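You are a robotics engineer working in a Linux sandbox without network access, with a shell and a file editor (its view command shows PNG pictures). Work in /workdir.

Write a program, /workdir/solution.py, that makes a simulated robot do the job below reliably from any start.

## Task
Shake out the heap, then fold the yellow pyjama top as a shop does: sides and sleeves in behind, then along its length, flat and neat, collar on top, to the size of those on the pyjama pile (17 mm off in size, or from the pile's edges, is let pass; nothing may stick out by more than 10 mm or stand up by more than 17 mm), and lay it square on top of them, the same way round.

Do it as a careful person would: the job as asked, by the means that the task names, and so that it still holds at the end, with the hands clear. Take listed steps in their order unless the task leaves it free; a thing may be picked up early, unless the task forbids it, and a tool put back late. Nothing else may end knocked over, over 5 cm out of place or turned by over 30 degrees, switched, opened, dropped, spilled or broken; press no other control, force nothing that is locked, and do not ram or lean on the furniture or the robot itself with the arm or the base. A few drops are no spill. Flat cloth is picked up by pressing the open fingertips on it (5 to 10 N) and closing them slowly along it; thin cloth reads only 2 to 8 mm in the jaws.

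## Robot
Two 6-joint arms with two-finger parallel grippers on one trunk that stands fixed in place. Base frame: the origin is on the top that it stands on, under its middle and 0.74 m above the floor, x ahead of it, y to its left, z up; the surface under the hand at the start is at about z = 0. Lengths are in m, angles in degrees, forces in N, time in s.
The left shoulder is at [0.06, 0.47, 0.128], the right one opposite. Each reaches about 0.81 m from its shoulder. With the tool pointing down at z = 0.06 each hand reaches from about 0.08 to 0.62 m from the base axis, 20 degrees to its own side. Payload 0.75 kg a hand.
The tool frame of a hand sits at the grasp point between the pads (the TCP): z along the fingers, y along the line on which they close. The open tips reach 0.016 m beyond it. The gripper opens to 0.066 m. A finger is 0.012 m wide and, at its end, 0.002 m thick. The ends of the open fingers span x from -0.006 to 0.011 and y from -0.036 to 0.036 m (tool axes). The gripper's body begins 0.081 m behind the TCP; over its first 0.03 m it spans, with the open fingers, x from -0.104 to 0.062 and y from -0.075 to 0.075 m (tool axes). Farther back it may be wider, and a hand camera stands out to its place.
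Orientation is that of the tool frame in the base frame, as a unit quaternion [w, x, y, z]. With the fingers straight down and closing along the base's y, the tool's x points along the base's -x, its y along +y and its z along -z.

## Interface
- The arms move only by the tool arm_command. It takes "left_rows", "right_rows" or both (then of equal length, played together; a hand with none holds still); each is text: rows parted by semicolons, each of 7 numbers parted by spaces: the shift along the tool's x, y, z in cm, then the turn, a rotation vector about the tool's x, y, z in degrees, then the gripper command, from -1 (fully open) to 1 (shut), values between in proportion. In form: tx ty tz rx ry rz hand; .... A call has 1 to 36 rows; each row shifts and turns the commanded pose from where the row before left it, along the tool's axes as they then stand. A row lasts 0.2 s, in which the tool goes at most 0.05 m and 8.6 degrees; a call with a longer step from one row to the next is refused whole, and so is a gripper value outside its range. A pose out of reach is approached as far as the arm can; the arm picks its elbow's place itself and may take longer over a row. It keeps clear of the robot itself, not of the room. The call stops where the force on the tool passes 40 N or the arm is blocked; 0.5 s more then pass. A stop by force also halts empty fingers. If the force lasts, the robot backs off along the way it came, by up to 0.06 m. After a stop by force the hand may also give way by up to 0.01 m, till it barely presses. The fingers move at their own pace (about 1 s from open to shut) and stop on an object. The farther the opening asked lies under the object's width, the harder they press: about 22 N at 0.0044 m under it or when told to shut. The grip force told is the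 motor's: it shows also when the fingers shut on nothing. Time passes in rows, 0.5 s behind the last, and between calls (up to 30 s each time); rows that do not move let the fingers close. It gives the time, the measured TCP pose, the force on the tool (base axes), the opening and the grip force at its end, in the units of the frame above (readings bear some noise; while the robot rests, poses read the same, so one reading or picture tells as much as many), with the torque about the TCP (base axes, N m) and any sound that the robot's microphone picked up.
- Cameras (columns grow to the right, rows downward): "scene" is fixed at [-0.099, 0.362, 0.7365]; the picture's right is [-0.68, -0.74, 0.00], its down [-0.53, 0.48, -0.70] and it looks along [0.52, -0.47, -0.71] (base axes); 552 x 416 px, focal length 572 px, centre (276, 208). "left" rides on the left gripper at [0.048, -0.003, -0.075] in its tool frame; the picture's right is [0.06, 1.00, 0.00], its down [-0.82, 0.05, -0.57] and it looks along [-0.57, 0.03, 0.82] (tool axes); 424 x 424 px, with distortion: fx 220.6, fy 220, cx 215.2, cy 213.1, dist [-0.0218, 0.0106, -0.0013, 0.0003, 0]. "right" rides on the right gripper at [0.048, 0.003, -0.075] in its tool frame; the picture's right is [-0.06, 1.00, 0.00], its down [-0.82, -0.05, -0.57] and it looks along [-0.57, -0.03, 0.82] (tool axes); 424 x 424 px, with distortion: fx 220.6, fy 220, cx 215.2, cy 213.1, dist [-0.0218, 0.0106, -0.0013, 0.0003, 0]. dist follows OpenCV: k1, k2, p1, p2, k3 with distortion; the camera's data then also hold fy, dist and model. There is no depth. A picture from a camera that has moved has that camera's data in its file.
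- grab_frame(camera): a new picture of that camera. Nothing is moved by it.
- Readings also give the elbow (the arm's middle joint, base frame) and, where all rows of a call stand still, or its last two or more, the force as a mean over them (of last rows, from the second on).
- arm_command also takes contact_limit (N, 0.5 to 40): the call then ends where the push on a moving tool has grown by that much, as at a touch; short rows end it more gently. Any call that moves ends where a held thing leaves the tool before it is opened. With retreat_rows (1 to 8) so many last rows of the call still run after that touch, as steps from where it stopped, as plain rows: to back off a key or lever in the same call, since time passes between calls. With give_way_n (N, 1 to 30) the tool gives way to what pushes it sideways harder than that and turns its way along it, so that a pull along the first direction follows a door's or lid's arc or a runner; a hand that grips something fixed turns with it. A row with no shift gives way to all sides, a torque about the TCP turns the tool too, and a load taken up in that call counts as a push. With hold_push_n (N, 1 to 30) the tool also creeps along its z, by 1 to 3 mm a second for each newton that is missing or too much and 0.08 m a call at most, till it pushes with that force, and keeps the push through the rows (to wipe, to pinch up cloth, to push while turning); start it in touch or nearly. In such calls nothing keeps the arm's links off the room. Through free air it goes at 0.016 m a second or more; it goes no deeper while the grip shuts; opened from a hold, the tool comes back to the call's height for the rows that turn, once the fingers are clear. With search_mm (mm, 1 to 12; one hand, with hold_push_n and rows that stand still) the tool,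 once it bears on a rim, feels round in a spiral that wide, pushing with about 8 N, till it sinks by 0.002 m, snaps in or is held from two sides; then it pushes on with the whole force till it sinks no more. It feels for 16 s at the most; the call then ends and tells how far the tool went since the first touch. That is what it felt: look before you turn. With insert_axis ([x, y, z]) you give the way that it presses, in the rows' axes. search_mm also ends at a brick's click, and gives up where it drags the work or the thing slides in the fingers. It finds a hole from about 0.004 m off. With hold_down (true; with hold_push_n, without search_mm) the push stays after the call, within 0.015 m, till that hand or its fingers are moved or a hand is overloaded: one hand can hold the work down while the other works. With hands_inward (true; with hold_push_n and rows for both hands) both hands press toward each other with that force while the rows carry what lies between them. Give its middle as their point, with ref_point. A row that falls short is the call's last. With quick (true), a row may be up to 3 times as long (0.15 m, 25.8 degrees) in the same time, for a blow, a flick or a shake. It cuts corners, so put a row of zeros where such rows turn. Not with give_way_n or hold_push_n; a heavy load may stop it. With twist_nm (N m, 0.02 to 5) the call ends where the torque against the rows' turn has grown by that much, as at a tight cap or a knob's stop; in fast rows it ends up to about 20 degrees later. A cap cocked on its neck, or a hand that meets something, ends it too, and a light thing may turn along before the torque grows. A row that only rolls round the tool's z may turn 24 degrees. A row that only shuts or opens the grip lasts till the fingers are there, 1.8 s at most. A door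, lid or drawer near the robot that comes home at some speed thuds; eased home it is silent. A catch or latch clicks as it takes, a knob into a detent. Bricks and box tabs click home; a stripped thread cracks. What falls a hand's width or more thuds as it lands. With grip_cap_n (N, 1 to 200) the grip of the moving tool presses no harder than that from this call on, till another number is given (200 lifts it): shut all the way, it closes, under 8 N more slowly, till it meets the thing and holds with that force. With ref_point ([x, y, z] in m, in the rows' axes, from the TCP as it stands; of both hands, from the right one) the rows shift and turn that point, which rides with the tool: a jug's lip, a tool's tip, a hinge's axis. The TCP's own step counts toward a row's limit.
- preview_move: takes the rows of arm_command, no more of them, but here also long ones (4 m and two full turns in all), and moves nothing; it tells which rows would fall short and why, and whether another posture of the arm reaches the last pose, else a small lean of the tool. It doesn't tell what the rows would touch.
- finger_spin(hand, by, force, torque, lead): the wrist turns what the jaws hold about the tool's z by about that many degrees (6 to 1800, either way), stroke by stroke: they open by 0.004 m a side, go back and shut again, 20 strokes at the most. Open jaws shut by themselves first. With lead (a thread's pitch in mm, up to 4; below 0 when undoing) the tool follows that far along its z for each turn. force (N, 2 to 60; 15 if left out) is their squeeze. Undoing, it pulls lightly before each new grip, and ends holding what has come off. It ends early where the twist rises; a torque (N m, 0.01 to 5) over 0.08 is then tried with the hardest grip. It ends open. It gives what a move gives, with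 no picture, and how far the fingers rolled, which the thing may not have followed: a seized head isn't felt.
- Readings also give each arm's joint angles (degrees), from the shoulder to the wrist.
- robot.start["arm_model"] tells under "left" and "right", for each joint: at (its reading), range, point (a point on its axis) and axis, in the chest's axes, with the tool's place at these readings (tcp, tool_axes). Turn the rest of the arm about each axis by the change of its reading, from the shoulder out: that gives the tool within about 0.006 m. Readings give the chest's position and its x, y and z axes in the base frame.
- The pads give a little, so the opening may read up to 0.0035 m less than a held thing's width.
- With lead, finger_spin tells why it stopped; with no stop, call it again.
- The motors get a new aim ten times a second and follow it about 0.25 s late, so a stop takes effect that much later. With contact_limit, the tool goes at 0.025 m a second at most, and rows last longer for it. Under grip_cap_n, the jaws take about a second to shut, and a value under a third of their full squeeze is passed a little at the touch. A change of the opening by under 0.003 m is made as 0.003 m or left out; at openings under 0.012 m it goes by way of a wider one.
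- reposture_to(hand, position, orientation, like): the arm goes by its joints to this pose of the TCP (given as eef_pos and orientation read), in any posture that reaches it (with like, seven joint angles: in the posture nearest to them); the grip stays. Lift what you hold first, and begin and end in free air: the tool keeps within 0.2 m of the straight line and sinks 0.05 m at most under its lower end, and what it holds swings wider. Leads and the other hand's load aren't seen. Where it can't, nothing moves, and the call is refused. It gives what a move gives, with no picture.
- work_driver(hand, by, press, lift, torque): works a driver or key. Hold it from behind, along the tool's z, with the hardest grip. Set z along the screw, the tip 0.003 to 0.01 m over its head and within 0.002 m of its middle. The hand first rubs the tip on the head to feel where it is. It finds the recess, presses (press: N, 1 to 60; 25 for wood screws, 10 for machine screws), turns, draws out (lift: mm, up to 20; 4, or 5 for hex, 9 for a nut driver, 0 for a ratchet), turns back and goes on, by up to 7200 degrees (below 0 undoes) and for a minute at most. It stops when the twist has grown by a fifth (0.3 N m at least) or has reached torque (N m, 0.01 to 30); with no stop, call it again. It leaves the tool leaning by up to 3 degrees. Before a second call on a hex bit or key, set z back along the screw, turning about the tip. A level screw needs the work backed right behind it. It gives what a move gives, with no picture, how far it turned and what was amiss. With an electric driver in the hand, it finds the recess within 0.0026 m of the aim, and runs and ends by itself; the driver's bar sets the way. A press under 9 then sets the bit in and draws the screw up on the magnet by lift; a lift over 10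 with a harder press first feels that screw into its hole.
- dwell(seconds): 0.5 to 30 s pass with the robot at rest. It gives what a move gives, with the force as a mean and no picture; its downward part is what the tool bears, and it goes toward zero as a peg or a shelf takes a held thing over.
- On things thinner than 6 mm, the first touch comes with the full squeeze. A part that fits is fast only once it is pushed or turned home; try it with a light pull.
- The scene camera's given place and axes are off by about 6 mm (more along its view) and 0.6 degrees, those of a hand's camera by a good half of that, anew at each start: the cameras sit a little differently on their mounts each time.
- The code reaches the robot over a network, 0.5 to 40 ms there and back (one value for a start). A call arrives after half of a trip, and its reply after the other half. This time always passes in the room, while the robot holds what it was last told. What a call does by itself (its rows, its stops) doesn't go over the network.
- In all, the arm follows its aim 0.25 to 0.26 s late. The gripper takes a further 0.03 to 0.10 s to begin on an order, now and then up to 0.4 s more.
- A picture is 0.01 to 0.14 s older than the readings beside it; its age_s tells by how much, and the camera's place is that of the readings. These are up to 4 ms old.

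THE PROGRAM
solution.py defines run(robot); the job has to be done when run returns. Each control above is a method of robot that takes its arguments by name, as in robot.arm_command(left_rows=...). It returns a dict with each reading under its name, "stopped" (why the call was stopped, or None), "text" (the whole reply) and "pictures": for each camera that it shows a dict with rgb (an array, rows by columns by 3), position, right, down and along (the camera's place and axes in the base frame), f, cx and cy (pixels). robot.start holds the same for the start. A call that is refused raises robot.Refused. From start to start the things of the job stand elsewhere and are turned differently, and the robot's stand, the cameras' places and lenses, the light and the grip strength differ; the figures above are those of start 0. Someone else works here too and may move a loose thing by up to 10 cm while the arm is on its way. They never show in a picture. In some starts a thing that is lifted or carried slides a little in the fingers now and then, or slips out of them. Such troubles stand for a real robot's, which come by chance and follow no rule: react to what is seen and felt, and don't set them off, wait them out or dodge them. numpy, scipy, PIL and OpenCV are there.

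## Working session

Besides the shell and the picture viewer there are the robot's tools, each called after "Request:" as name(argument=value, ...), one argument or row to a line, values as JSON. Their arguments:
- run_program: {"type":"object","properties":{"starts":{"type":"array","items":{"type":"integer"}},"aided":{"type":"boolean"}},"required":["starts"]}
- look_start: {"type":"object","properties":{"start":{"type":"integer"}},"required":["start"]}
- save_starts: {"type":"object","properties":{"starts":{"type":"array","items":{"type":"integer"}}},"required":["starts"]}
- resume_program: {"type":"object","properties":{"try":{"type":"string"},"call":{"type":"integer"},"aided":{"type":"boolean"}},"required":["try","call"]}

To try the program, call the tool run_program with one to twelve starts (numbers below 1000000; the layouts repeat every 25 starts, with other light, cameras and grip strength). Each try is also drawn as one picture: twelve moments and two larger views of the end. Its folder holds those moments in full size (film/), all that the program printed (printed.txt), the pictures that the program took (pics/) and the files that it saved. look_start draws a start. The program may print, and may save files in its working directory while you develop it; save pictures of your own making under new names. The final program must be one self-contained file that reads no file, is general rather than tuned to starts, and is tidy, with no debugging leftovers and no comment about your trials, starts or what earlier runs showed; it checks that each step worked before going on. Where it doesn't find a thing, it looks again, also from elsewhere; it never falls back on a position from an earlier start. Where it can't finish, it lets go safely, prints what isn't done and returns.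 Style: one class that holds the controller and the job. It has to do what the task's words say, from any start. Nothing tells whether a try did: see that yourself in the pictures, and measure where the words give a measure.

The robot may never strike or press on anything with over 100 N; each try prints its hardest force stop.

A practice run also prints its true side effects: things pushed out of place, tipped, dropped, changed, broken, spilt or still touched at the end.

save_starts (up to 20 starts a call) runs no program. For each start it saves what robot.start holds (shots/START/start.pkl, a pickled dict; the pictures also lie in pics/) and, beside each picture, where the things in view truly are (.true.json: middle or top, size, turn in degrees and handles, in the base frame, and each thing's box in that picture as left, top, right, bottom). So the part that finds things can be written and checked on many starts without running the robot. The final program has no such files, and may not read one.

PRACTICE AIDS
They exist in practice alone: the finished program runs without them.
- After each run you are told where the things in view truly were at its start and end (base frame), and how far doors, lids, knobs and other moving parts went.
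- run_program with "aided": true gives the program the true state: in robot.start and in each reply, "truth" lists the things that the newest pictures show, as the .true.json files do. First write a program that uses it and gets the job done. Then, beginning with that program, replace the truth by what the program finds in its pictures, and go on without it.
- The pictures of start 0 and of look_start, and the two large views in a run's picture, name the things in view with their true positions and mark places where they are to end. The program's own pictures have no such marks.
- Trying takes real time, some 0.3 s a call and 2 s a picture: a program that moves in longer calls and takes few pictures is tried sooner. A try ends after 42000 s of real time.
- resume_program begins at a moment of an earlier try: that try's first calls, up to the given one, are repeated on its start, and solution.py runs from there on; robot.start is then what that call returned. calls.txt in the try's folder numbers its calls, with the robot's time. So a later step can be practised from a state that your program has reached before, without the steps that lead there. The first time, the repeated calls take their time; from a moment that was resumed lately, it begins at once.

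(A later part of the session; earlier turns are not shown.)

View /workdir/pics/m0.png

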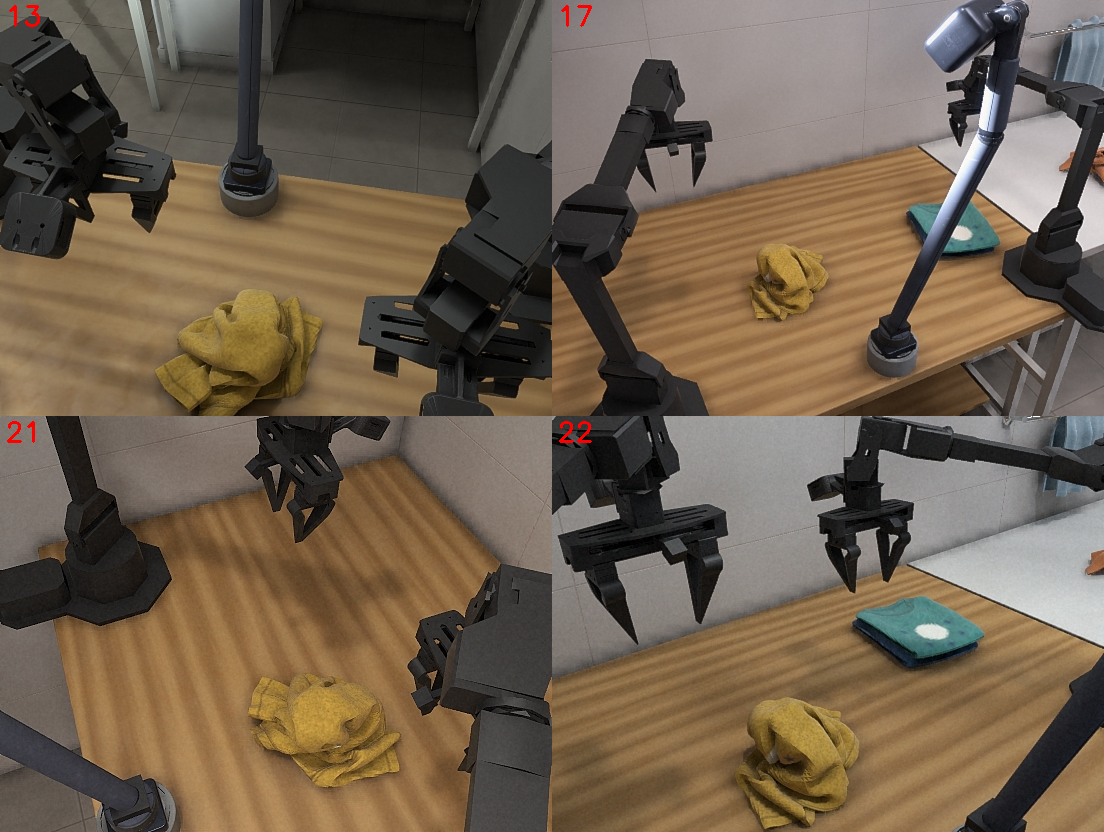

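```bash
mkdir -p /workdir/dev && cd /workdir/dev && cat > lib0.py <<'EOF'
import time, pickle
import numpy as np, cv2
from scipy.spatial.transform import Rotation as Rot, Slerp

HANDS = ("left", "right")
SIDE = {"left": 1.0, "right": -1.0}
def A(*v): return np.array(v, float)
def unit(v):
    v = np.asarray(v, float); return v / (np.linalg.norm(v) + 1e-12)
def quat_R(q): return Rot.from_quat([q[1], q[2], q[3], q[0]]).as_matrix()
def R_quat(R):
    q = Rot.from_matrix(R).as_quat(); return [q[3], q[0], q[1], q[2]]
def rotz(d): return Rot.from_euler("z", d, degrees=True).as_matrix()
def tool(yaw, lean=0.0, roll=0.0):
    """fingers down, leaning by `lean` toward heading `yaw`; closing line horizontal; roll about the fingers."""
    R0 = np.diag([-1.0, 1.0, -1.0])
    return rotz(yaw) @ Rot.from_euler("y", -lean, degrees=True).as_matrix() @ R0 @ rotz(roll)
SH = {"left": A(0.06, 0.47, 0.128), "right": A(0.06, -0.47, 0.128)}
def radial(h, p):
    d = np.asarray(p)[:2] - SH[h][:2]; return np.degrees(np.arctan2(d[1], d[0]))

class Base:
    def __init__(self, robot):
        self.r = robot; self.last = robot.start; self.n = 0
        self.cmd = {h: self.pose(h) for h in HANDS}
        self.grip = {h: (-1.0 if self.last[h + "_finger_gap"] > 0.02 else 1.0) for h in HANDS}
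        self.log = []
    def pose(self, h):
        return np.array(self.last[h + "_eef_pos"], float), quat_R(self.last[h + "_orientation"])
    def report(self, tag=""):
        s = f"[{self.last['time_s']:.1f}] {tag}"
        for h in HANDS:
            p, R = self.pose(h); pc, Rc = self.cmd[h]
            s += f" | {h[0]} p={np.round(p,4).tolist()} e={np.round((p-pc)*1000,1).tolist()} er={np.round(np.degrees(Rot.from_matrix(R@Rc.T).as_rotvec()),1).tolist()} F={self.last[h+'_force']} gap={self.last[h+'_finger_gap']}"
        print(s, self.last.get("stopped"), flush=True)
    def play(self, paths, **kw):
        n = max(len(v) for v in paths.values())
        for i0 in range(0, n, 36):
            args = {}
            for h, path in paths.items():
                rows = []; p, R = self.cmd[h]
                for i in range(i0, min(n, i0 + 36)):
                    q, S, g = path[min(i, len(path) - 1)]
                    t = R.T @ (q - p) * 100; w = np.degrees(Rot.from_matrix(R.T @ S).as_rotvec())
                    rows.append(" ".join(f"{v:.4f}" for v in (*t, *w, g))); p, R = q, S
                self.cmd[h] = (p, R); self.grip[h] = g; args[h + "_rows"] = "; ".join(rows)
            t0 = time.time()
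            self.last = self.r.arm_command(**args, **kw)
            self.dt = time.time() - t0
            if self.last["stopped"]:
                print("STOP", self.last["stopped"])
                for h in paths: self.cmd[h] = self.pose(h)
                return False
        return True
    def move(self, goals, step=0.04, turn=8.0, n=None, hold=0, **kw):
        """goals: hand -> (p, R[, grip])"""
        m = 1
        for h, g in goals.items():
            p, R = self.cmd[h]; q = p if g[0] is None else np.asarray(g[0], float); S = R if g[1] is None else g[1]
            m = max(m, int(np.ceil(np.linalg.norm(q - p) / step)), int(np.ceil(np.degrees(Rot.from_matrix(R.T @ S).magnitude()) / turn)))
        m = max(m, n or 0); paths = {}
        for h, g in goals.items():
            p, R = self.cmd[h]; q = p if g[0] is None else np.asarray(g[0], float); S = R if g[1] is None else g[1]
            w = Rot.from_matrix(R.T @ S).as_rotvec(); g0 = self.grip[h]; g1 = g[2] if len(g) > 2 else g0
            paths[h] = [(p + (q - p) * s, R @ Rot.from_rotvec(w * s).as_matrix(), g0 + (g1 - g0) * s) for s in np.arange(1, m + 1) / m]
            paths[h] += [paths[h][-1]] * hold
        return self.play(paths, **kw)
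    def snap(self, cam, tag=""):
        t0 = time.time()
        rep = self.r.grab_frame(camera=cam); pic = rep["pictures"][cam]
        self.n += 1
        d = dict(pic=dict(pic), cam=cam, tag=tag, read={k: v for k, v in self.last.items() if k not in ("pictures", "text")}, truth=rep.get("truth"))
        pickle.dump(d, open(f"s{self.n:03d}_{cam}_{tag}.pkl", "wb"))
        return pic
EOF
cat > e1.py <<'EOF'
def run(robot):
    b = Base(robot); b.report("start")
    print([a for a in dir(robot) if not a.startswith('_')])
    b.move({"left": (A(0.22, 0.20, 0.33), tool(-50, -10)), "right": (A(0.33, -0.30, 0.33), tool(0, -10))}); b.report("view"); print(b.dt); print(b.last["text"]); print(b.last.keys(), b.last["pictures"].keys())
    t0=time.time(); b.snap("left", "v"); print("snap", time.time()-t0); b.snap("right", "v"); b.snap("scene", "v")
    b.move({"left": (None, None)}); b.report("zero"); print(b.dt)
    b.move({"left": (None, None)}); b.report("zero")
    b.move({"right": (A(0.42, -0.38, 0.30), tool(0, -30))}); b.report("pile"); b.snap("right", "pile")
    b.move({"right": (A(0.33, -0.30, 0.33), tool(30, 0))}); b.report("back")
    c = A(0.288, 0.057, 0.16)
    b.move({"left": (c, tool(radial("left", c), 0))}); b.report("above"); b.snap("left", "above")
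    b.move({"left": (A(0.288, 0.057, 0.06), None)}, step=0.02); b.report("down"); b.snap("left", "down"); b.snap("scene", "down")
    b.move({"left": (None, None, 1.0)}, n=8, hold=3); b.report("closed"); print(b.dt); b.snap("left", "closed")
    b.move({"left": (A(0.288, 0.057, 0.3), tool(radial("left", c), 30))}); b.report("up"); print(b.dt); b.snap("scene", "up")
    b.move({"left": (A(0.288, 0.057, 0.55), tool(radial("left", c), 70)), "right": (A(0.30, -0.30, 0.30), tool(90, 110))}); b.report("up2"); b.snap("scene", "up2"); b.snap("right", "up2")
    print(b.last["text"])
EOF
cat lib0.py e1.py > ../solution.py
```

```text
(no output)
```

Request:
run_program(
  starts=[0],
  aided=true,
)

```text
start 0: the program ran to its end; ended at 25 s after 21 calls; force stops 0; side effects: pj top is still touched; picture: runs/004_start0/film.png
truly, at the start (base frame, m): yellow pyjama top middle [0.288, 0.057, 0.032], its own corners (two of the hem, then the upper outer ends) [[0.209, 0.053, 0.001], [0.281, 0.062, 0.001], [0.337, -0.041, 0.001], [0.233, 0.134, 0.001]], the middle of its top edge [0.372, 0.035, 0.005], 20% lying open; folded pyjama top middle [0.374, -0.37, 0.031], turned -88.0 degrees; folded pyjama top middle [0.384, -0.365, 0.01], turned -91.0 degrees
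truly, at the end (base frame, m): yellow pyjama top middle [0.294, 0.031, 0.435], its own corners (two of the hem, then the upper outer ends) [[0.257, -0.026, 0.41], [0.3, -0.009, 0.457], [0.358, 0.067, 0.332], [0.259, -0.032, 0.299]], the middle of its top edge [0.306, 0.057, 0.299], 11% lying open; folded pyjama top middle [0.374, -0.37, 0.031], turned -88.0 degrees; folded pyjama top middle [0.384, -0.365, 0.01], turned -91.0 degrees
 -4.2] er=[0.4, 0.4, -0.2] F=[3.5, 2.5, 1.9] gap=0.066 None
[4.7] pile | l p=[0.221, 0.198, 0.3226] e=[1.0, -2.0, -7.4] er=[1.2, 0.1, 0.2] F=[0.4, -0.7, -0.8] gap=0.066 | r p=[0.3686, -0.3387, 0.3175] e=[-51.4, 41.3, 17.5] er=[0.8, -11.5, -0.1] F=[-5.7, -2.0, -3.6] gap=0.066 None
[6.5] back | l p=[0.2209, 0.1983, 0.3232] e=[0.9, -1.7, -6.8] er=[1.0, 0.1, 0.2] F=[0.7, -0.9, -0.8] gap=0.066 | r p=[0.2791, -0.2584, 0.3252] e=[-50.9, 41.6, -4.8] er=[-0.2, -10.0, -0.3] F=[2.0, 2.7, 3.6] gap=0.066 None
[8.3] above | l p=[0.2869, 0.0612, 0.1615] e=[-1.1, 4.2, 1.5] er=[0.6, -0.2, 0.3] F=[-2.1, 5.4, -1.6] gap=0.066 | r p=[0.2783, -0.2581, 0.3248] e=[-51.7, 41.9, -5.2] er=[-0.2, -10.3, -0.2] F=[1.8, 2.1, 2.9] gap=0.066 None
[9.9] down | l p=[0.2895, 0.0568, 0.068] e=[1.5, -0.2, 8.0] er=[-0.3, -0.7, 0.2] F=[1.1, -0.7, 2.2] gap=0.066 | r p=[0.2782, -0.2581, 0.3248] e=[-51.8, 41.9, -5.2] er=[-0.2, -10.3, -0.1] F=[1.9, 2.5, 1.4] gap=0.066 None
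[19.1] closed | l p=[0.2886, 0.0573, 0.0636] e=[0.6, 0.3, 3.6] er=[-0.2, -0.4, -0.2] F=[0.5, -0.5, 2.0] gap=0.0075 | r p=[0.2777, -0.2585, 0.3252] e=[-52.3, 41.5, -4.8] er=[-0.1, -10.4, -0.1] F=[1.7, 1.8, 1.7] gap=0.066 None
262.4640839099884
[20.9] up | l p=[0.2891, 0.0548, 0.2845] e=[1.1, -2.2, -15.5] er=[2.0, 0.7, -0.1] F=[0.2, 0.4, -2.6] gap=0.0046 | r p=[0.2776, -0.2586, 0.3253] e=[-52.4, 41.4, -4.7] er=[-0.0, -10.5, -0.1] F=[1.3, 2.0, 0.0] gap=0.066 None
46.26037549972534
[24.7] up2 | l p=[0.2837, 0.0584, 0.5498] e=[-4.3, 1.4, -0.2] er=[0.5, -0.1, -0.4] F=[-2.6, 3.7, -5.7] gap=0.0046 | r p=[0.2511, -0.2602, 0.2966] e=[-48.9, 39.8, -3.4] er=[0.2, -11.4, -0.3] F=[-0.7, -1.7, 0.2] gap=0.066 None
time_s: 24.7
left_eef_pos: [0.2837, 0.0584, 0.5498]
left_orientation: [0.492, 0.421, 0.705, -0.29]
left_force: [-2.6, 3.7, -5.7]
left_torque: [-0.04, 0.03, 0.05]
left_finger_gap: 0.0046
left_gripper_force: 21.7
left_joint angles: [61.6, -2.1, 0.0, 53.0, -0.3, 59.5, -0.1]
left_elbow: [0.083, 0.427, 0.43]
right_eef_pos: [0.2511, -0.2602, 0.2966]
right_orientation: [0.619, -0.459, 0.346, 0.535]
right_force: [-0.7, -1.7, 0.2]
right_torque: [-0.09, 0.04, -0.02]
right_finger_gap: 0.066
right_gripper_force: 0.0
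right_joint angles: [6.2, -13.9, 0.0, 147.0, 106.3, 101.7, -144.0]
right_elbow: [0.046, -0.4721, 0.434]
left joints allow a turn about the tool's z of: [170.0, -170.0]
right joints allow a turn about the tool's z of: [320.0, -30.0]
chest position: [-0.0001, 0.0001, 0.1277]
chest axes: [[1.0, 0.0, 0.0], [0.0, 1.0, 0.0], [0.0, 0.0, 1.0]]
```

```bash
cd /workdir; ls -la runs/004_start0 runs/004_start0/*/ | head -90; cat runs/004_start0/calls.txt | cut -c1-200; head -c 5000 runs/004_start0/printed.txt
```

```text
runs/004_start0:
total 7424
drwxr-xr-x 4 agent agent   4096 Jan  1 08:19 .
drwxr-xr-x 4 agent agent   4096 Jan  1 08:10 ..
-rw-r--r-- 1 agent agent    428 Jan  1  1970 calls.txt
drwxr-xr-x 2 agent agent   4096 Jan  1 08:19 film
-rw-r--r-- 1 agent agent 979184 Jan  1  1970 film.png
drwxr-xr-x 2 agent agent   4096 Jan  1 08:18 pics
-rw-r--r-- 1 agent agent   4716 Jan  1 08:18 printed.txt
-rw-r--r-- 1 agent agent 542554 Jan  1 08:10 s001_left_v.pkl
-rw-r--r-- 1 agent agent 542555 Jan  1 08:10 s002_right_v.pkl
-rw-r--r-- 1 agent agent 692015 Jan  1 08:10 s003_scene_v.pkl
-rw-r--r-- 1 agent agent 542640 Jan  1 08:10 s004_right_pile.pkl
-rw-r--r-- 1 agent agent 542486 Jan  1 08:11 s005_left_above.pkl
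-rw-r--r-- 1 agent agent 542485 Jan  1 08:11 s006_left_down.pkl
-rw-r--r-- 1 agent agent 691946 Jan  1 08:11 s007_scene_down.pkl
-rw-r--r-- 1 agent agent 542586 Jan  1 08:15 s008_left_closed.pkl
-rw-r--r-- 1 agent agent 691944 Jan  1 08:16 s009_scene_up.pkl
-rw-r--r-- 1 agent agent 692017 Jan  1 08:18 s010_scene_up2.pkl
-rw-r--r-- 1 agent agent 542557 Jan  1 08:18 s011_right_up2.pkl
-rw-r--r-- 1 agent agent   5496 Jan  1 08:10 solution.py

runs/004_start0/film/:
total 2732
drwxr-xr-x 2 agent agent   4096 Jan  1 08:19 .
drwxr-xr-x 4 agent agent   4096 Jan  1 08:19 ..
-rw-r--r-- 1 agent agent 253197 Jan  1  1970 00_0s.png
-rw-r--r-- 1 agent agent 237158 Jan  1  1970 01_2s.png
-rw-r--r-- 1 agent agent 237158 Jan  1  1970 02_2s.png
-rw-r--r-- 1 agent agent 207777 Jan  1  1970 03_8s.png
-rw-r--r-- 1 agent agent 241358 Jan  1  1970 04_10s.png
-rw-r--r-- 1 agent agent 241358 Jan  1  1970 05_10s.png
-rw-r--r-- 1 agent agent 206269 Jan  1  1970 06_19s.png
-rw-r--r-- 1 agent agent 206269 Jan  1  1970 07_19s.png
-rw-r--r-- 1 agent agent 236820 Jan  1  1970 08_21s.png
-rw-r--r-- 1 agent agent 236810 Jan  1  1970 09_25s.png
-rw-r--r-- 1 agent agent 236810 Jan  1  1970 10_25s.png
-rw-r--r-- 1 agent agent 237084 Jan  1  1970 11_25s.png

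runs/004_start0/pics/:
total 3768
drwxr-xr-x 2 agent agent   4096 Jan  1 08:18 .
drwxr-xr-x 4 agent agent   4096 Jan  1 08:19 ..
-rw-r--r-- 1 agent agent    275 Jan  1  1970 000_left.json
-rw-r--r-- 1 agent agent 218609 Jan  1  1970 000_left.png
-rw-r--r-- 1 agent agent    279 Jan  1  1970 000_right.json
-rw-r--r-- 1 agent agent 257746 Jan  1  1970 000_right.png
-rw-r--r-- 1 agent agent    197 Jan  1  1970 000_scene.json
-rw-r--r-- 1 agent agent 330540 Jan  1  1970 000_scene.png
-rw-r--r-- 1 agent agent    273 Jan  1  1970 002_left.json
-rw-r--r-- 1 agent agent 227443 Jan  1  1970 002_left.png
-rw-r--r-- 1 agent agent    279 Jan  1  1970 003_right.json
-rw-r--r-- 1 agent agent 259618 Jan  1  1970 003_right.png
-rw-r--r-- 1 agent agent    197 Jan  1  1970 004_scene.json
-rw-r--r-- 1 agent agent 322469 Jan  1  1970 004_scene.png
-rw-r--r-- 1 agent agent    278 Jan  1  1970 008_right.json
-rw-r--r-- 1 agent agent 257945 Jan  1  1970 008_right.png
-rw-r--r-- 1 agent agent    277 Jan  1  1970 012_left.json
-rw-r--r-- 1 agent agent 228781 Jan  1  1970 012_left.png
-rw-r--r-- 1 agent agent    272 Jan  1  1970 014_left.json
-rw-r--r-- 1 agent agent 226309 Jan  1  1970 014_left.png
-rw-r--r-- 1 agent agent    197 Jan  1  1970 015_scene.json
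-rw-r--r-- 1 agent agent 321972 Jan  1  1970 015_scene.png
-rw-r--r-- 1 agent agent    278 Jan  1  1970 018_left.json
-rw-r--r-- 1 agent agent 217657 Jan  1  1970 018_left.png
-rw-r--r-- 1 agent agent    197 Jan  1  1970 020_scene.json
-rw-r--r-- 1 agent agent 321327 Jan  1  1970 020_scene.png
-rw-r--r-- 1 agent agent    197 Jan  1  1970 022_scene.json
-rw-r--r-- 1 agent agent 317887 Jan  1  1970 022_scene.png
-rw-r--r-- 1 agent agent    280 Jan  1  1970 023_right.json
-rw-r--r-- 1 agent agent 258811 Jan  1  1970 023_right.png
1 2.0 s arm_command
2 2.1 s grab_frame
3 2.1 s grab_frame
4 2.2 s grab_frame
5 2.9 s arm_command
6 3.6 s arm_command
7 4.7 s arm_command
8 4.7 s grab_frame
9 6.5 s arm_command
10 8.3 s arm_command
11 8.3 s grab_frame
12 9.9 s arm_command
13 9.9 s grab_frame
14 9.9 s grab_frame
15 19.1 s arm_command
16 19.1 s grab_frame
17 20.9 s arm_command
18 20.9 s grab_frame
19 24.7 s arm_command
20 24.7 s grab_frame
21 24.8 s grab_frame
[0.0] start | l p=[0.3538, 0.2241, 0.2376] e=[0.0, 0.0, 0.0] er=[0.0, 0.0, 0.0] F=[0.8, 0.4, 0.9] gap=0.066 | r p=[0.352, -0.0415, 0.2359] e=[0.0, 0.0, 0.0] er=[0.0, 0.0, 0.0] F=[-0.1, 0.1, 1.0] gap=0.066 None
['Refused', 'start']
[2.0] view | l p=[0.2218, 0.198, 0.3215] e=[1.8, -2.0, -8.5] er=[1.2, 0.0, 0.4] F=[0.3, -1.0, -2.5] gap=0.066 | r p=[0.3341, -0.2976, 0.3253] e=[4.1, 2.4, -4.7] er=[0.2, 0.4, -0.2] F=[4.0, 1.9, 2.6] gap=0.066 None
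1.9313688278198242
time_s: 2.0
left_eef_pos: [0.2218, 0.198, 0.3215]
left_orientation: [-0.084, 0.417, 0.904, 0.046]
left_force: [0.3, -1.0, -2.5]
left_torque: [-0.11, -0.06, 0.03]
left_finger_gap: 0.066
left_gripper_force: 0.0
left_joint angles: [58.5, 1.7, 0.0, 70.6, 1.2, 118.7, 9.4]
left_elbow: [0.096, 0.411, 0.4261]
right_eef_pos: [0.3341, -0.2976, 0.3253]
right_orientation: [-0.091, 0.002, 0.996, 0.002]
right_force: [4.0, 1.9, 2.6]
right_torque: [0.07, -0.14, -0.01]
right_finger_gap: 0.066
right_gripper_force: 0.0
right_joint angles: [28.9, 2.1, 0.0, 69.3, 6.0, 117.6, 31.5]
right_elbow: [0.1219, -0.4362, 0.426]
left joints allow a turn about the tool's z of: [180.0, -160.0]
right joints allow a turn about the tool's z of: [140.0, -200.0]
chest position: [-0.0001, 0.0001, 0.1277]
chest axes: [[1.0, 0.0, 0.0], [0.0, 1.0, 0.0], [0.0, 0.0, 1.0]]
dict_keys(['stopped', 'text', 'time_s', 'left_eef_pos', 'left_orientation', 'left_force', 'left_torque', 'left_finger_gap', 'left_gripper_force', 'left_joint angles', 'left_elbow', 'right_eef_pos', 'right_orientation', 'right_force', 'right_torque', 'right_finger_gap', 'right_gripper_force', 'right_joint angles', 'right_elbow', "left joints allow a turn about the tool's z of", "right joints allow a turn about the tool's z of", 'chest position', 'chest axes', 'truth', 'pictures']) dict_keys([])
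snap 0.6037259101867676
[2.9] zero | l p=[0.2211, 0.1982, 0.3219] e=[1.1, -1.8, -8.1] er=[1.2, 0.1, 0.3] F=[0.9, 0.0, -1.7] gap=0.066 | r p=[0.3339, -0.2988, 0.3257] e=[3.9, 1.2, -4.3] er=[0.4, 0.4, -0.2] F=[4.3, 2.0, 2.3] gap=0.066 None
0.6551012992858887
[3.6] zero | l p=[0.2211, 0.1982, 0.3222] e=[1.1, -1.8, -7.8] er=[1.2, 0.1, 0.2] F=[-0.5, -0.5, -2.3] gap=0.066 | r p=[0.3337, -0.2989, 0.3258] e=[3.7, 1.1, -4.2] er=[0.4, 0.4, -0.2] F=[3.5, 2.5, 1.9] gap=0.066 None
[4.7] pile | l p=[0.221, 0.198, 0.3226] e=[1.0, -2.0, -7.4] er=[1.2, 0.1, 0.2] F=[0.4, -0.7, -0.8] gap=0.066 | r p=[0.3686, -0.3387, 0.3175] e=[-51.4, 41.3, 17.5] er=[0.8, -11.5, -0.1] F=[-5.7, -2.0, -3.6] gap=0.066 None
[6.5] back | l p=[0.2209, 0.1983, 0.3232] e=[0.9, -1.7, -6.8] er=[1.0, 0.1, 0.2] F=[0.7, -0.9, -0.8] gap=0.066 | r p=[0.2791, -0.2584, 0.3252] e=[-50.9, 41.6, -4.8] er=[-0.2, -10.0, -0.3] F=[2.0, 2.7, 3.6] gap=0.066 None
[8.3] above | l p=[0.2869, 0.0612, 0.1615] e=[-1.1, 4.2, 1.5] er=[0.6, -0.2, 0.3] F=[-2.1, 5.4, -1.6] gap=0.066 | r p=[0.2783, -0.2581, 0.3248] e=[-51.7, 41.9, -5.2] er=[-0.2, -10.3, -0.2] F=[1.8, 2.1, 2.9] gap=0.066 None
[9.9] down | l p=[0.2895, 0.0568, 0.068] e=[1.5, -0.2, 8.0] er=[-0.3, -0.7, 0.2] F=[1.1, -0.7, 2.2] gap=0.066 | r p=[0.2782, -0.2581, 0.3248] e=[-51.8, 41.9, -5.2] er=[-0.2, -10.3, -0.1] F=[1.9, 2.5, 1.4] gap=0.066 None
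[19.1] closed | l p=[0.2886, 0.0573, 0.0636] e=[0.6, 0.3, 3.6] er=[-0.2, -0.4, -0.2] F=[0.5, -0.5, 2.0] gap=0.0075 | r p=[0.2777, -0.2585, 0.3252] e=[-52.3, 41.5, -4.8] er=[-0.1, -10.4, -0.1] F=[1.7, 1.8, 1.7] gap=0.066 None
262.4640839099884
[20.9] up | l p=[0.2891, 0.0548, 0.2845] e=[1.1, -2.2, -15.5] er=[2.0, 0.7, -0.1] F=[0.2, 0.4, -2.6] gap=0.0046 | r p=[0.2776, -0.2586, 0.3253] e=[-52.4, 41.4, -4.7] er=[-0.0, -10.5, -0.1] F=[1.3, 2.0, 0.0] gap=0.066 None
46.26037549972534
[24.7] up2 | l p=[0.2837, 0.0584, 0.5498] e=[-4.3, 1.4, -0.2] er=[0.5, -0.1, -0.4] F=[-2.6, 3.7, -5.7] gap=0.0046 | r p=[0.2511, -0.2602, 0.2966] e=[-48.9, 39.8, -3.4] er=[0.2, -11.4, -0.3] F=[-0.7, -1.7, 0.2] gap=0.066 None
time_s: 24.7
left_eef_pos: [0.2837, 0.0584, 0.5498]
left_orientation: [0.492, 0.421, 0.705, -0.29]
left_force: [-2.6, 3.7, -5.7]
left_torque: [-0.04, 0.03, 0.05]
left_finger_gap: 0.0046
left_gripper_force: 21.7
left_joint angles: [61.6, -2.1, 0.0, 53.0, -0.3, 59.5, -0.1]
left_elbow: [0.083, 0.427, 0.43]
right_eef_pos: [0.2511, -0.2602, 0.2966]
right_orientation: [0.619, -0.459, 0.346, 0.535]
right_force: [-0.7, -1.7, 0.2]
right_torque: [-0.09, 0.04, -0.02]
right_finger_gap: 0.066
right_gripper_force: 0.0
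right_joint angles: [6.2, -13.9, 0.0, 147.0, 106.3, 101.7, -144.0]
right_elbow: [0.046, -0.4721, 0.434]
left joints allow a turn about the tool's z of: [170.0, -170.0]
right joints allow a turn about the tool's z of: [320.0, -30.0]
chest position: [-0.0001, 0.0001, 0.1277]
chest axes: [[1.0, 0.0, 0.0], [0.0, 1.0, 0.0], [0.0, 0.0, 1.0]]
```

View /workdir/runs/004_start0/film.png

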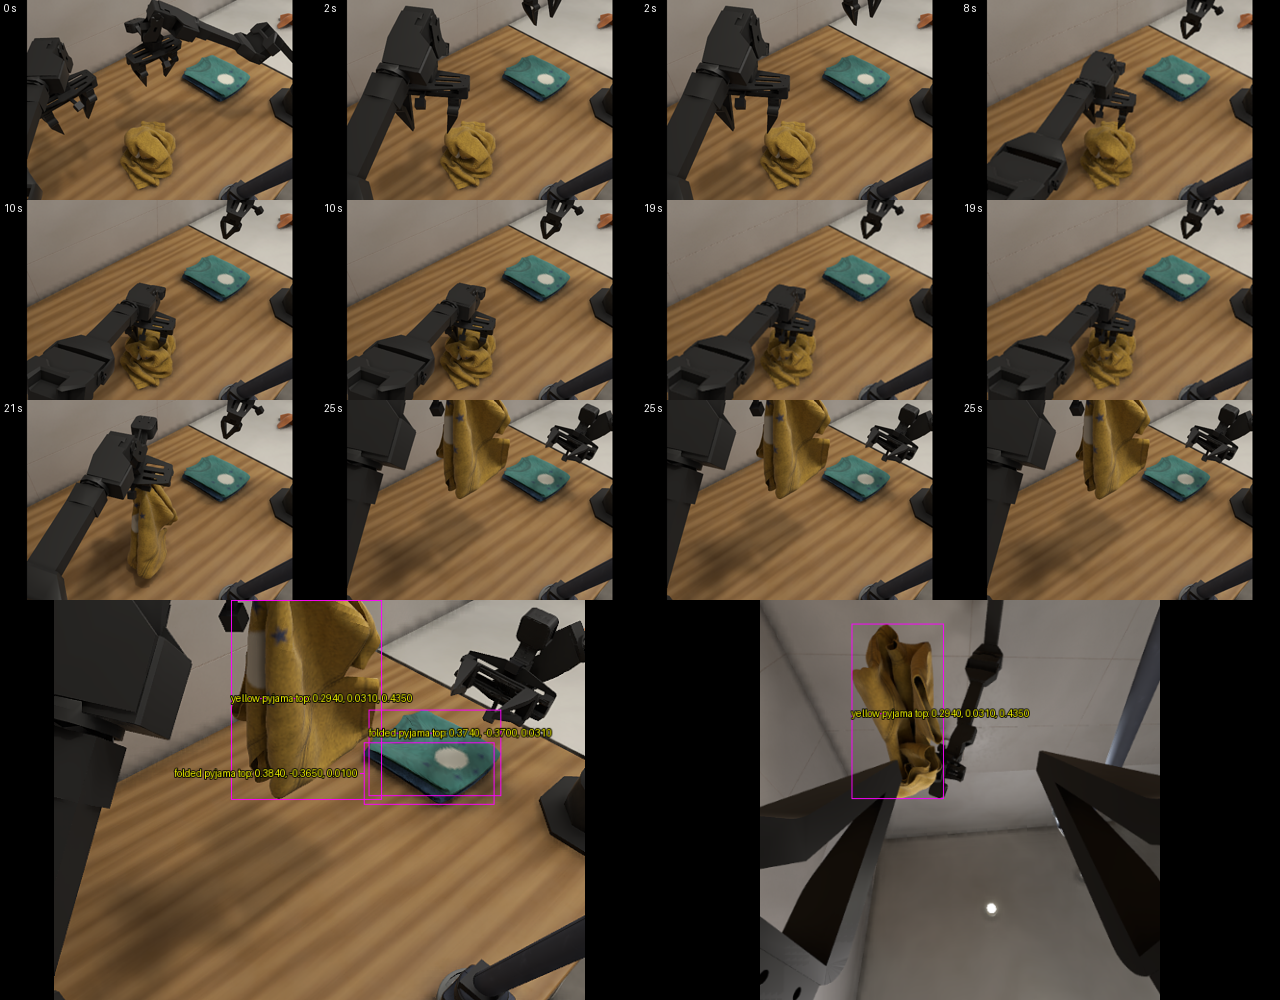

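```bash
cd /workdir/dev && cat > vw.py <<'EOF'
import pickle, glob, sys, os, numpy as np, cv2
def load(f): return pickle.load(open(f,'rb'))
def proj(pic,P):
    P=np.atleast_2d(P)-pic['position']; z=P@pic['along']; x=P@pic['right']/z; y=P@pic['down']/z
    if 'dist' in pic:
        k1,k2,p1,p2,k3=pic['dist']; r2=x*x+y*y; k=1+k1*r2+k2*r2*r2+k3*r2**3
        x,y=x*k+2*p1*x*y+p2*(r2+2*x*x), y*k+p1*(r2+2*y*y)+2*p2*x*y
    return np.stack([pic['f']*x+pic['cx'],pic.get('fy',pic['f'])*y+pic['cy']],-1), z
def top(d):
    for t in d.get('truth') or []:
        if 'yellow' in t['name']: return t
def draw(f,scale=1.0,mark=True,flip=True):
    d=load(f); pic=d['pic']; im=pic['rgb'].copy()
    fl=flip and pic['down'][2]>0.3
    if scale!=1: im=cv2.resize(im,None,fx=scale,fy=scale,interpolation=cv2.INTER_CUBIC if scale>1 else cv2.INTER_AREA)
    t=top(d)
    if t and mark:
        uv,z=proj(pic,np.array(t['own_corners']+[t['neck']]))
        for (u,v),zz,c in zip(uv,z,[(255,0,0),(255,0,255),(0,0,255),(0,255,255),(0,255,0)]):
            if zz>0 and abs(u)<5000 and abs(v)<5000: cv2.circle(im,(int(u*scale),int(v*scale)),4,c,1)
    if fl: im=np.ascontiguousarray(im[::-1,::-1])
    cv2.putText(im,os.path.basename(f)[:-4],(3,14),0,0.45,(255,255,255),1)
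    return im
def sheet(ims,cols,out):
    h=max(i.shape[0] for i in ims); w=max(i.shape[1] for i in ims); rows=(len(ims)+cols-1)//cols
    M=np.zeros((rows*h,cols*w,3),np.uint8)
    for k,i in enumerate(ims): M[k//cols*h:k//cols*h+i.shape[0],k%cols*w:k%cols*w+i.shape[1]]=i
    cv2.imwrite(out,M[:,:,::-1])
if __name__=='__main__':
    cols=int(sys.argv[1]); sc=float(sys.argv[2])
    sheet([draw(f,sc) for f in sys.argv[3:]],cols,'/workdir/pics/v.png')
EOF
cd /workdir/runs/004_start0; python3 ../../dev/vw.py 3 1.2 s001* s002* s004* s005* s006* s008*; python3 -c "
import pickle;print(pickle.load(open('s011_right_up2.pkl','rb'))['truth'])"
```

```text
[{'name': 'yellow pyjama top', 'centre': [0.294, 0.031, 0.435], 'corners': [[0.235, -0.034, 0.393], [0.357, -0.031, 0.511], [0.371, 0.072, 0.341], [0.248, 0.103, 0.301]], 'top_z': 0.584, 'own_corners': [[0.257, -0.027, 0.41], [0.3, -0.009, 0.457], [0.361, 0.065, 0.332], [0.259, -0.032, 0.299]], 'lies_open': 0.11, 'neck': [0.306, 0.056, 0.299]}, {'name': 'folded pyjama top', 'centre': [0.374, -0.37, 0.031], 'size': [0.189, 0.229, 0.021], 'yaw': -88.0, 'tilt': 0, 'foot_top_z': [0.021, 0.042]}, {'name': 'folded pyjama top', 'centre': [0.384, -0.365, 0.01], 'size': [0.189, 0.229, 0.021], 'yaw': -91.0, 'tilt': 0, 'foot_top_z': [-0.002, 0.022]}]
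```

View /workdir/pics/v.png

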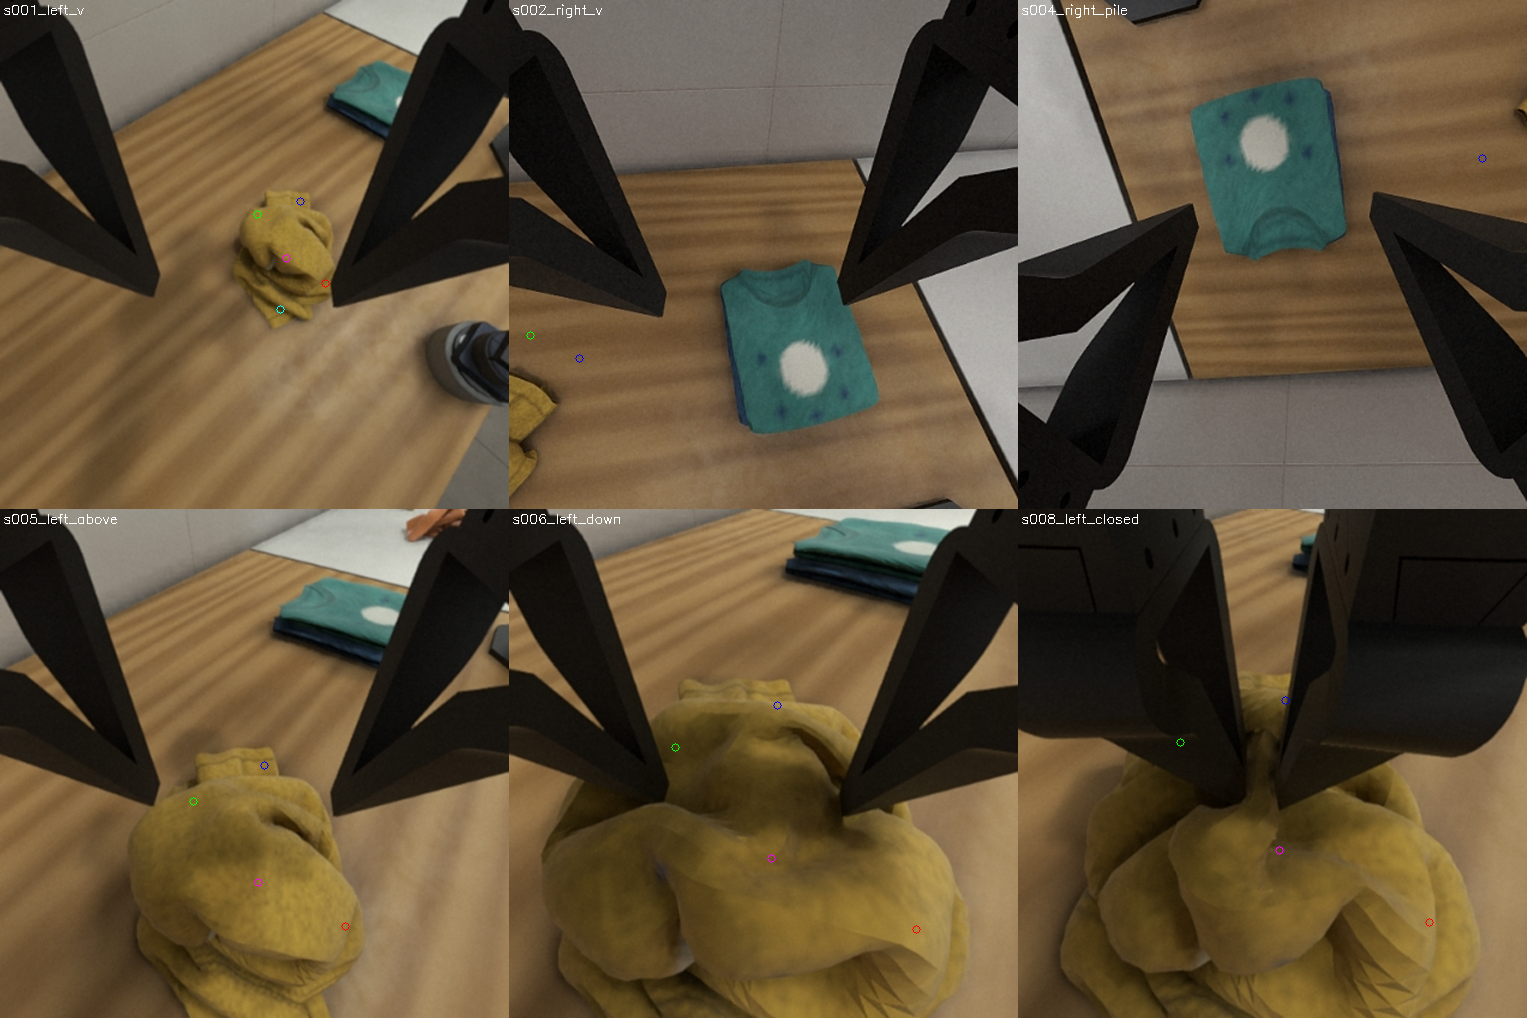

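```bash
cd /workdir/dev && cat > /tmp/a.py <<'EOF'
import pickle,numpy as np
def ray(pic,u,v):
    d=pic['along']+pic['right']*(u-pic['cx'])/pic['f']+pic['down']*(v-pic['cy'])/pic['f']; return pic['position'],d
def hit(pic,u,v,ax,val):
    o,d=ray(pic,u,v); return np.round(o+d*(val-o[ax])/d[ax],3)
P=lambda s:pickle.load(open(f'/workdir/shots/{s}/start.pkl','rb'))['pictures']['scene']
p=P(17)
for uv in [(892,360),(895,325),(950,220),(992,135),(1010,15),(975,15),(928,50),(950,70)]: print('mast',hit(p,uv[0]-552,uv[1],1,0.0))
for uv in [(918,146),(630,205),(1040,235),(720,415),(1000,333)]: print('table',hit(p,uv[0]-552,uv[1],2,0.0))
p=P(21)
for uv in [(402,456),(40,547),(497,562),(95,790)]: print('table21',hit(p,uv[0],uv[1]-416,2,0.0))
for s,uv in [(1,(880-552,147)),(2,(1427-1104,148)),(4,(850-552,570-416)),(8,(1443-1104,953-832)),(3,(385,548-416)),(22,(905-552,565-416))]: print(s,hit(P(s),*uv,2,0.0))
EOF
python3 /tmp/a.py
```

```text
mast [ 0.019  0.    -0.022]
mast [0.02  0.    0.077]
mast [-0.095  0.     0.401]
mast [-0.15   0.     0.566]
mast [-0.145  0.     0.712]
mast [-0.086  0.     0.697]
mast [0.002 0.    0.628]
mast [-0.052  0.     0.617]
table [ 0.746 -0.538  0.   ]
table [0.801 0.383 0.   ]
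table [ 0.194 -0.551  0.   ]
table [0.029 0.358 0.   ]
table [-0.033 -0.231  0.   ]
table21 [0.761 0.607 0.   ]
table21 [-0.044  0.611  0.   ]
table21 [0.748 0.237 0.   ]
table21 [-0.043  0.075  0.   ]
1 [0.748 0.612 0.   ]
2 [0.747 0.589 0.   ]
4 [0.74  0.601 0.   ]
8 [0.743 0.606 0.   ]
3 [ 0.702 -0.591  0.   ]
22 [ 0.73  -0.583  0.   ]
```

```bash
cd /workdir/dev && cat >> vw.py <<'EOF'
def ortho(pic,x0,x1,y0,y1,res=0.001,z=0.0):
    """picture seen from above: +x up, +y left"""
    xs=np.arange(x1,x0,-res); ys=np.arange(y1,y0,-res)
    X,Y=np.meshgrid(xs,ys,indexing='ij'); uv,d=proj(pic,np.stack([X.ravel(),Y.ravel(),np.full(X.size,z)],1))
    uv[d<0.02]=-10
    return cv2.remap(pic['rgb'],uv[:,0].reshape(X.shape).astype('f4'),uv[:,1].reshape(X.shape).astype('f4'),cv2.INTER_CUBIC)
def grid(im,x0,x1,y0,y1,res,step=0.05,pts=None):
    im=im.copy()
    for x in np.arange(np.ceil(x0/step)*step,x1,step):
        r=int(round((x1-x)/res)); cv2.line(im,(0,r),(8,r),(255,255,255),1); cv2.putText(im,f'{x:.2f}',(10,r+4),0,0.35,(255,255,255),1)
        for y in np.arange(np.ceil(y0/step)*step,y1,step): cv2.circle(im,(int(round((y1-y)/res)),r),1,(255,255,255),-1)
    for y in np.arange(np.ceil(y0/step)*step,y1,step):
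        c=int(round((y1-y)/res)); cv2.putText(im,f'{y:.2f}',(c-12,im.shape[0]-4),0,0.35,(255,255,255),1)
    if pts is not None:
        for p,c in zip(pts,[(255,0,0),(255,0,255),(0,0,255),(0,255,255),(0,255,0)]*5): cv2.circle(im,(int((y1-p[1])/res),int((x1-p[0])/res)),4,c,1)
    return im
EOF
python3 - <<'EOF'
import sys; sys.path.insert(0,'/workdir/dev')
from vw import *
B=(0.13,0.43,-0.11,0.23)
ims=[]
pts=[[0.209, 0.053, 0.001], [0.281, 0.062, 0.001], [0.337, -0.041, 0.001], [0.233, 0.134, 0.001],[0.372,0.035]]
for pic in [load('/workdir/runs/004_start0/s001_left_v.pkl')['pic']]+[load(f'/workdir/shots/{s}/start.pkl')['pictures']['scene'] for s in (13,7,6)]:
    ims.append(grid(ortho(pic,*B,0.0006),*B,0.0006,pts=pts))
sheet(ims,2,'/workdir/pics/v.png')
EOF
```

```text
(no output)
```

View /workdir/pics/v.png

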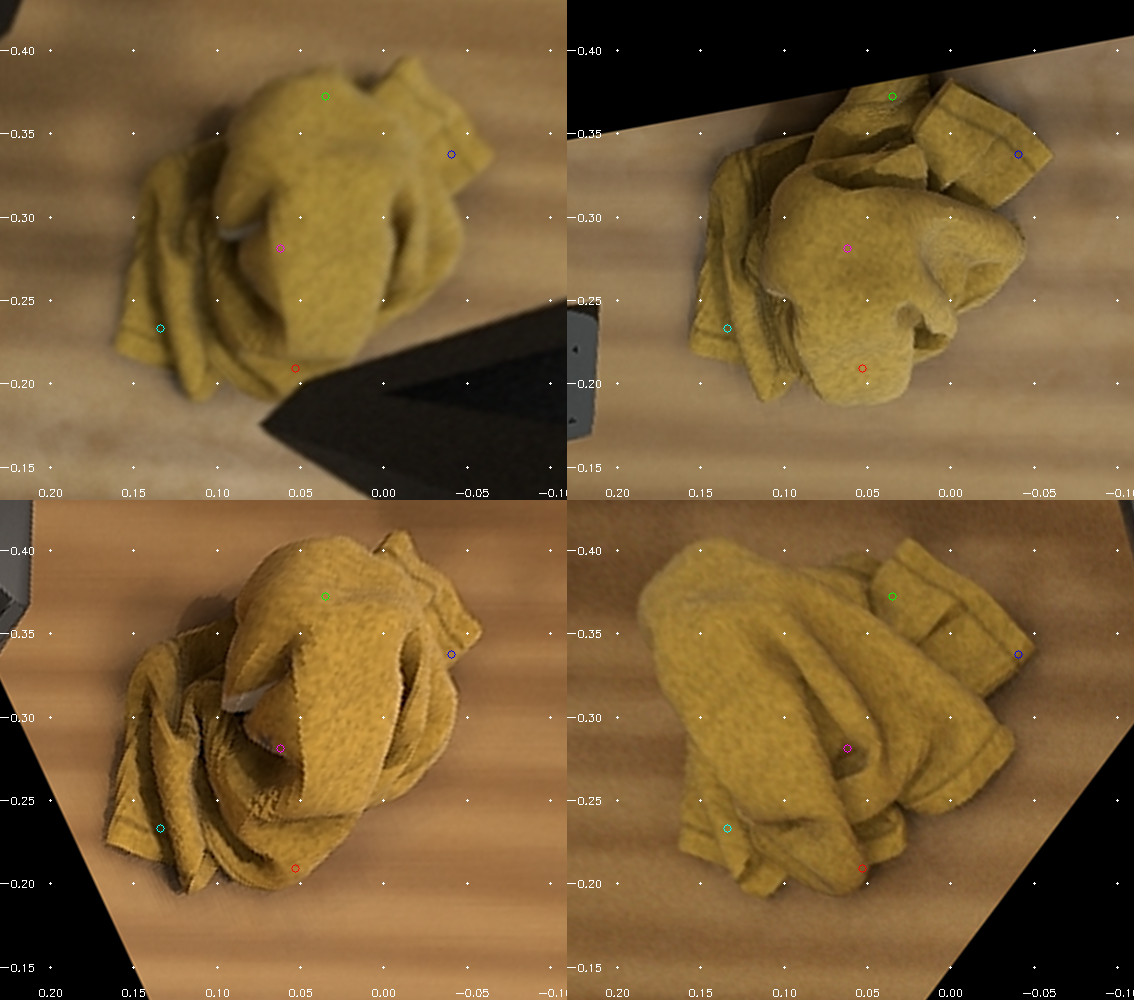

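```bash
cd /workdir/dev && cat >> lib0.py <<'EOF'

UPPER, FORE, WRIST, KINK = 0.3059, 0.30, 0.20, 11.31
LIMITS = np.array([[-175, 175], [-104, 70], [2, 178], [-175, 175], [-105, 126], [-175, 175]], float)
def ik(h, p, R):
    """joint angles (waist, shoulder, elbow, forearm roll, wrist pitch, wrist roll) and slack in reach, or None"""
    w = np.asarray(p) - WRIST * R[:, 2] - SH[h]
    head = np.degrees(np.arctan2(w[1], w[0])); r = np.hypot(w[0], w[1]); d = np.linalg.norm(w)
    slack = UPPER + FORE - d
    if slack <= 0: return None, slack
    a = np.degrees(np.arctan2(r, w[2])) - np.degrees(np.arccos(np.clip((UPPER**2 + d*d - FORE**2) / (2*UPPER*d), -1, 1)))
    bend = 180 - np.degrees(np.arccos(np.clip((UPPER**2 + FORE**2 - d*d) / (2*UPPER*FORE), -1, 1)))
    M = tool(head, 180 - a - bend).T @ R
    q5, q6, q7 = Rot.from_matrix(M).as_euler("ZYZ", degrees=True)
    wrap = lambda v: (v + 180) % 360 - 180
    if abs(q5) > 130: q5, q6, q7 = wrap(q5 + 180), -q6, wrap(q7 + 180)
    return A(head, a - KINK, bend + KINK, q5, q6, q7), slack
def reachable(h, p, R, room=0.012, deg=4.0):
    q, slack = ik(h, p, R)
    return q is not None and slack > room and np.all(q > LIMITS[:, 0] + deg) and np.all(q < LIMITS[:, 1] - deg)
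def grasp_pose(h, p, close_heading, heights=(0.0,), flips=(0, 180)):
    best = None
    for flip in flips:
        yaw = close_heading - 90 + flip
        for lean in sorted(range(-60, 61, 5), key=abs):
            R = tool(yaw, lean)
            if all(reachable(h, p + A(0, 0, z), R) for z in heights):
                cost = abs(lean) + 0.1 * abs(ik(h, p, R)[0][5])
                if best is None or cost < best[0]: best = (cost, R, lean)
                break
    return best[1] if best else None
def hold_pose(h, p, want=0):
    for lean in sorted(range(0, 141, 5), key=lambda l: abs(l - want)):
        R = tool(radial(h, p), lean)
        if reachable(h, p, R, 0.015, 6): return R
def truth(rep):
    for t in rep.get("truth") or []:
        if "yellow" in t["name"]: return t
def gap_cmd(g): return 1 - 2 * g / 0.066
EOF
cat > /tmp/t.py <<'EOF'
exec(open('/workdir/dev/lib0.py').read())
for h,p,q,j in [('left',[0.2837, 0.0584, 0.5498],[0.492, 0.421, 0.705, -0.29],[61.6, -2.1, 0.0, 53.0, -0.3, 59.5, -0.1]),('right',[0.2511, -0.2602, 0.2966],[0.619, -0.459, 0.346, 0.535],[6.2, -13.9, 0.0, 147.0, 106.3, 101.7, -144.0]),('left',[0.2218, 0.198, 0.3215],[-0.084, 0.417, 0.904, 0.046],[58.5, 1.7, 0.0, 70.6, 1.2, 118.7, 9.4]),('right',[0.3341, -0.2976, 0.3253],[-0.091, 0.002, 0.996, 0.002],[28.9, 2.1, 0.0, 69.3, 6.0, 117.6, 31.5])]:
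    print(np.round(ik(h,A(*p),quat_R(q))[0],1),j)
for z in (0.3,0.4,0.5,0.6,0.7,0.75):
    print(z,[ (None if hold_pose('left',A(x,y,z)) is None else int(round(np.degrees(np.arccos(-hold_pose('left',A(x,y,z))[2,2]))))) for x,y in [(0.3,0.3),(0.3,0.15),(0.3,0.0),(0.4,0.3),(0.4,0.15),(0.4,0),(0.5,0.3),(0.5,0.15),(0.6,0.3)]])
EOF
python3 /tmp/t.py
```

```text
[-61.6  -2.2  53.1   0.2  59.5   0.2] [61.6, -2.1, 0.0, 53.0, -0.3, 59.5, -0.1]
[   6.2  -14.   147.1  106.3  101.7 -143.9] [6.2, -13.9, 0.0, 147.0, 106.3, 101.7, -144.0]
[-58.6   1.7  70.5  -1.1 118.8  -9.6] [58.5, 1.7, 0.0, 70.6, 1.2, 118.7, 9.4]
[ 28.9   2.   69.3   5.9 117.6  31.5] [28.9, 2.1, 0.0, 69.3, 6.0, 117.6, 31.5]
0.3 [0, 0, 20, 0, 5, 35, 5, 25, 30]
0.4 [5, 15, 40, 10, 30, 50, 30, 45, 50]
0.5 [30, 45, 60, 40, 50, 70, 55, 65, 70]
0.6 [60, 70, 85, 70, 80, 100, 80, 90, 95]
0.7 [90, 95, 120, 95, 105, None, 105, 135, None]
0.75 [105, 115, None, 110, 130, None, 130, None, None]
```

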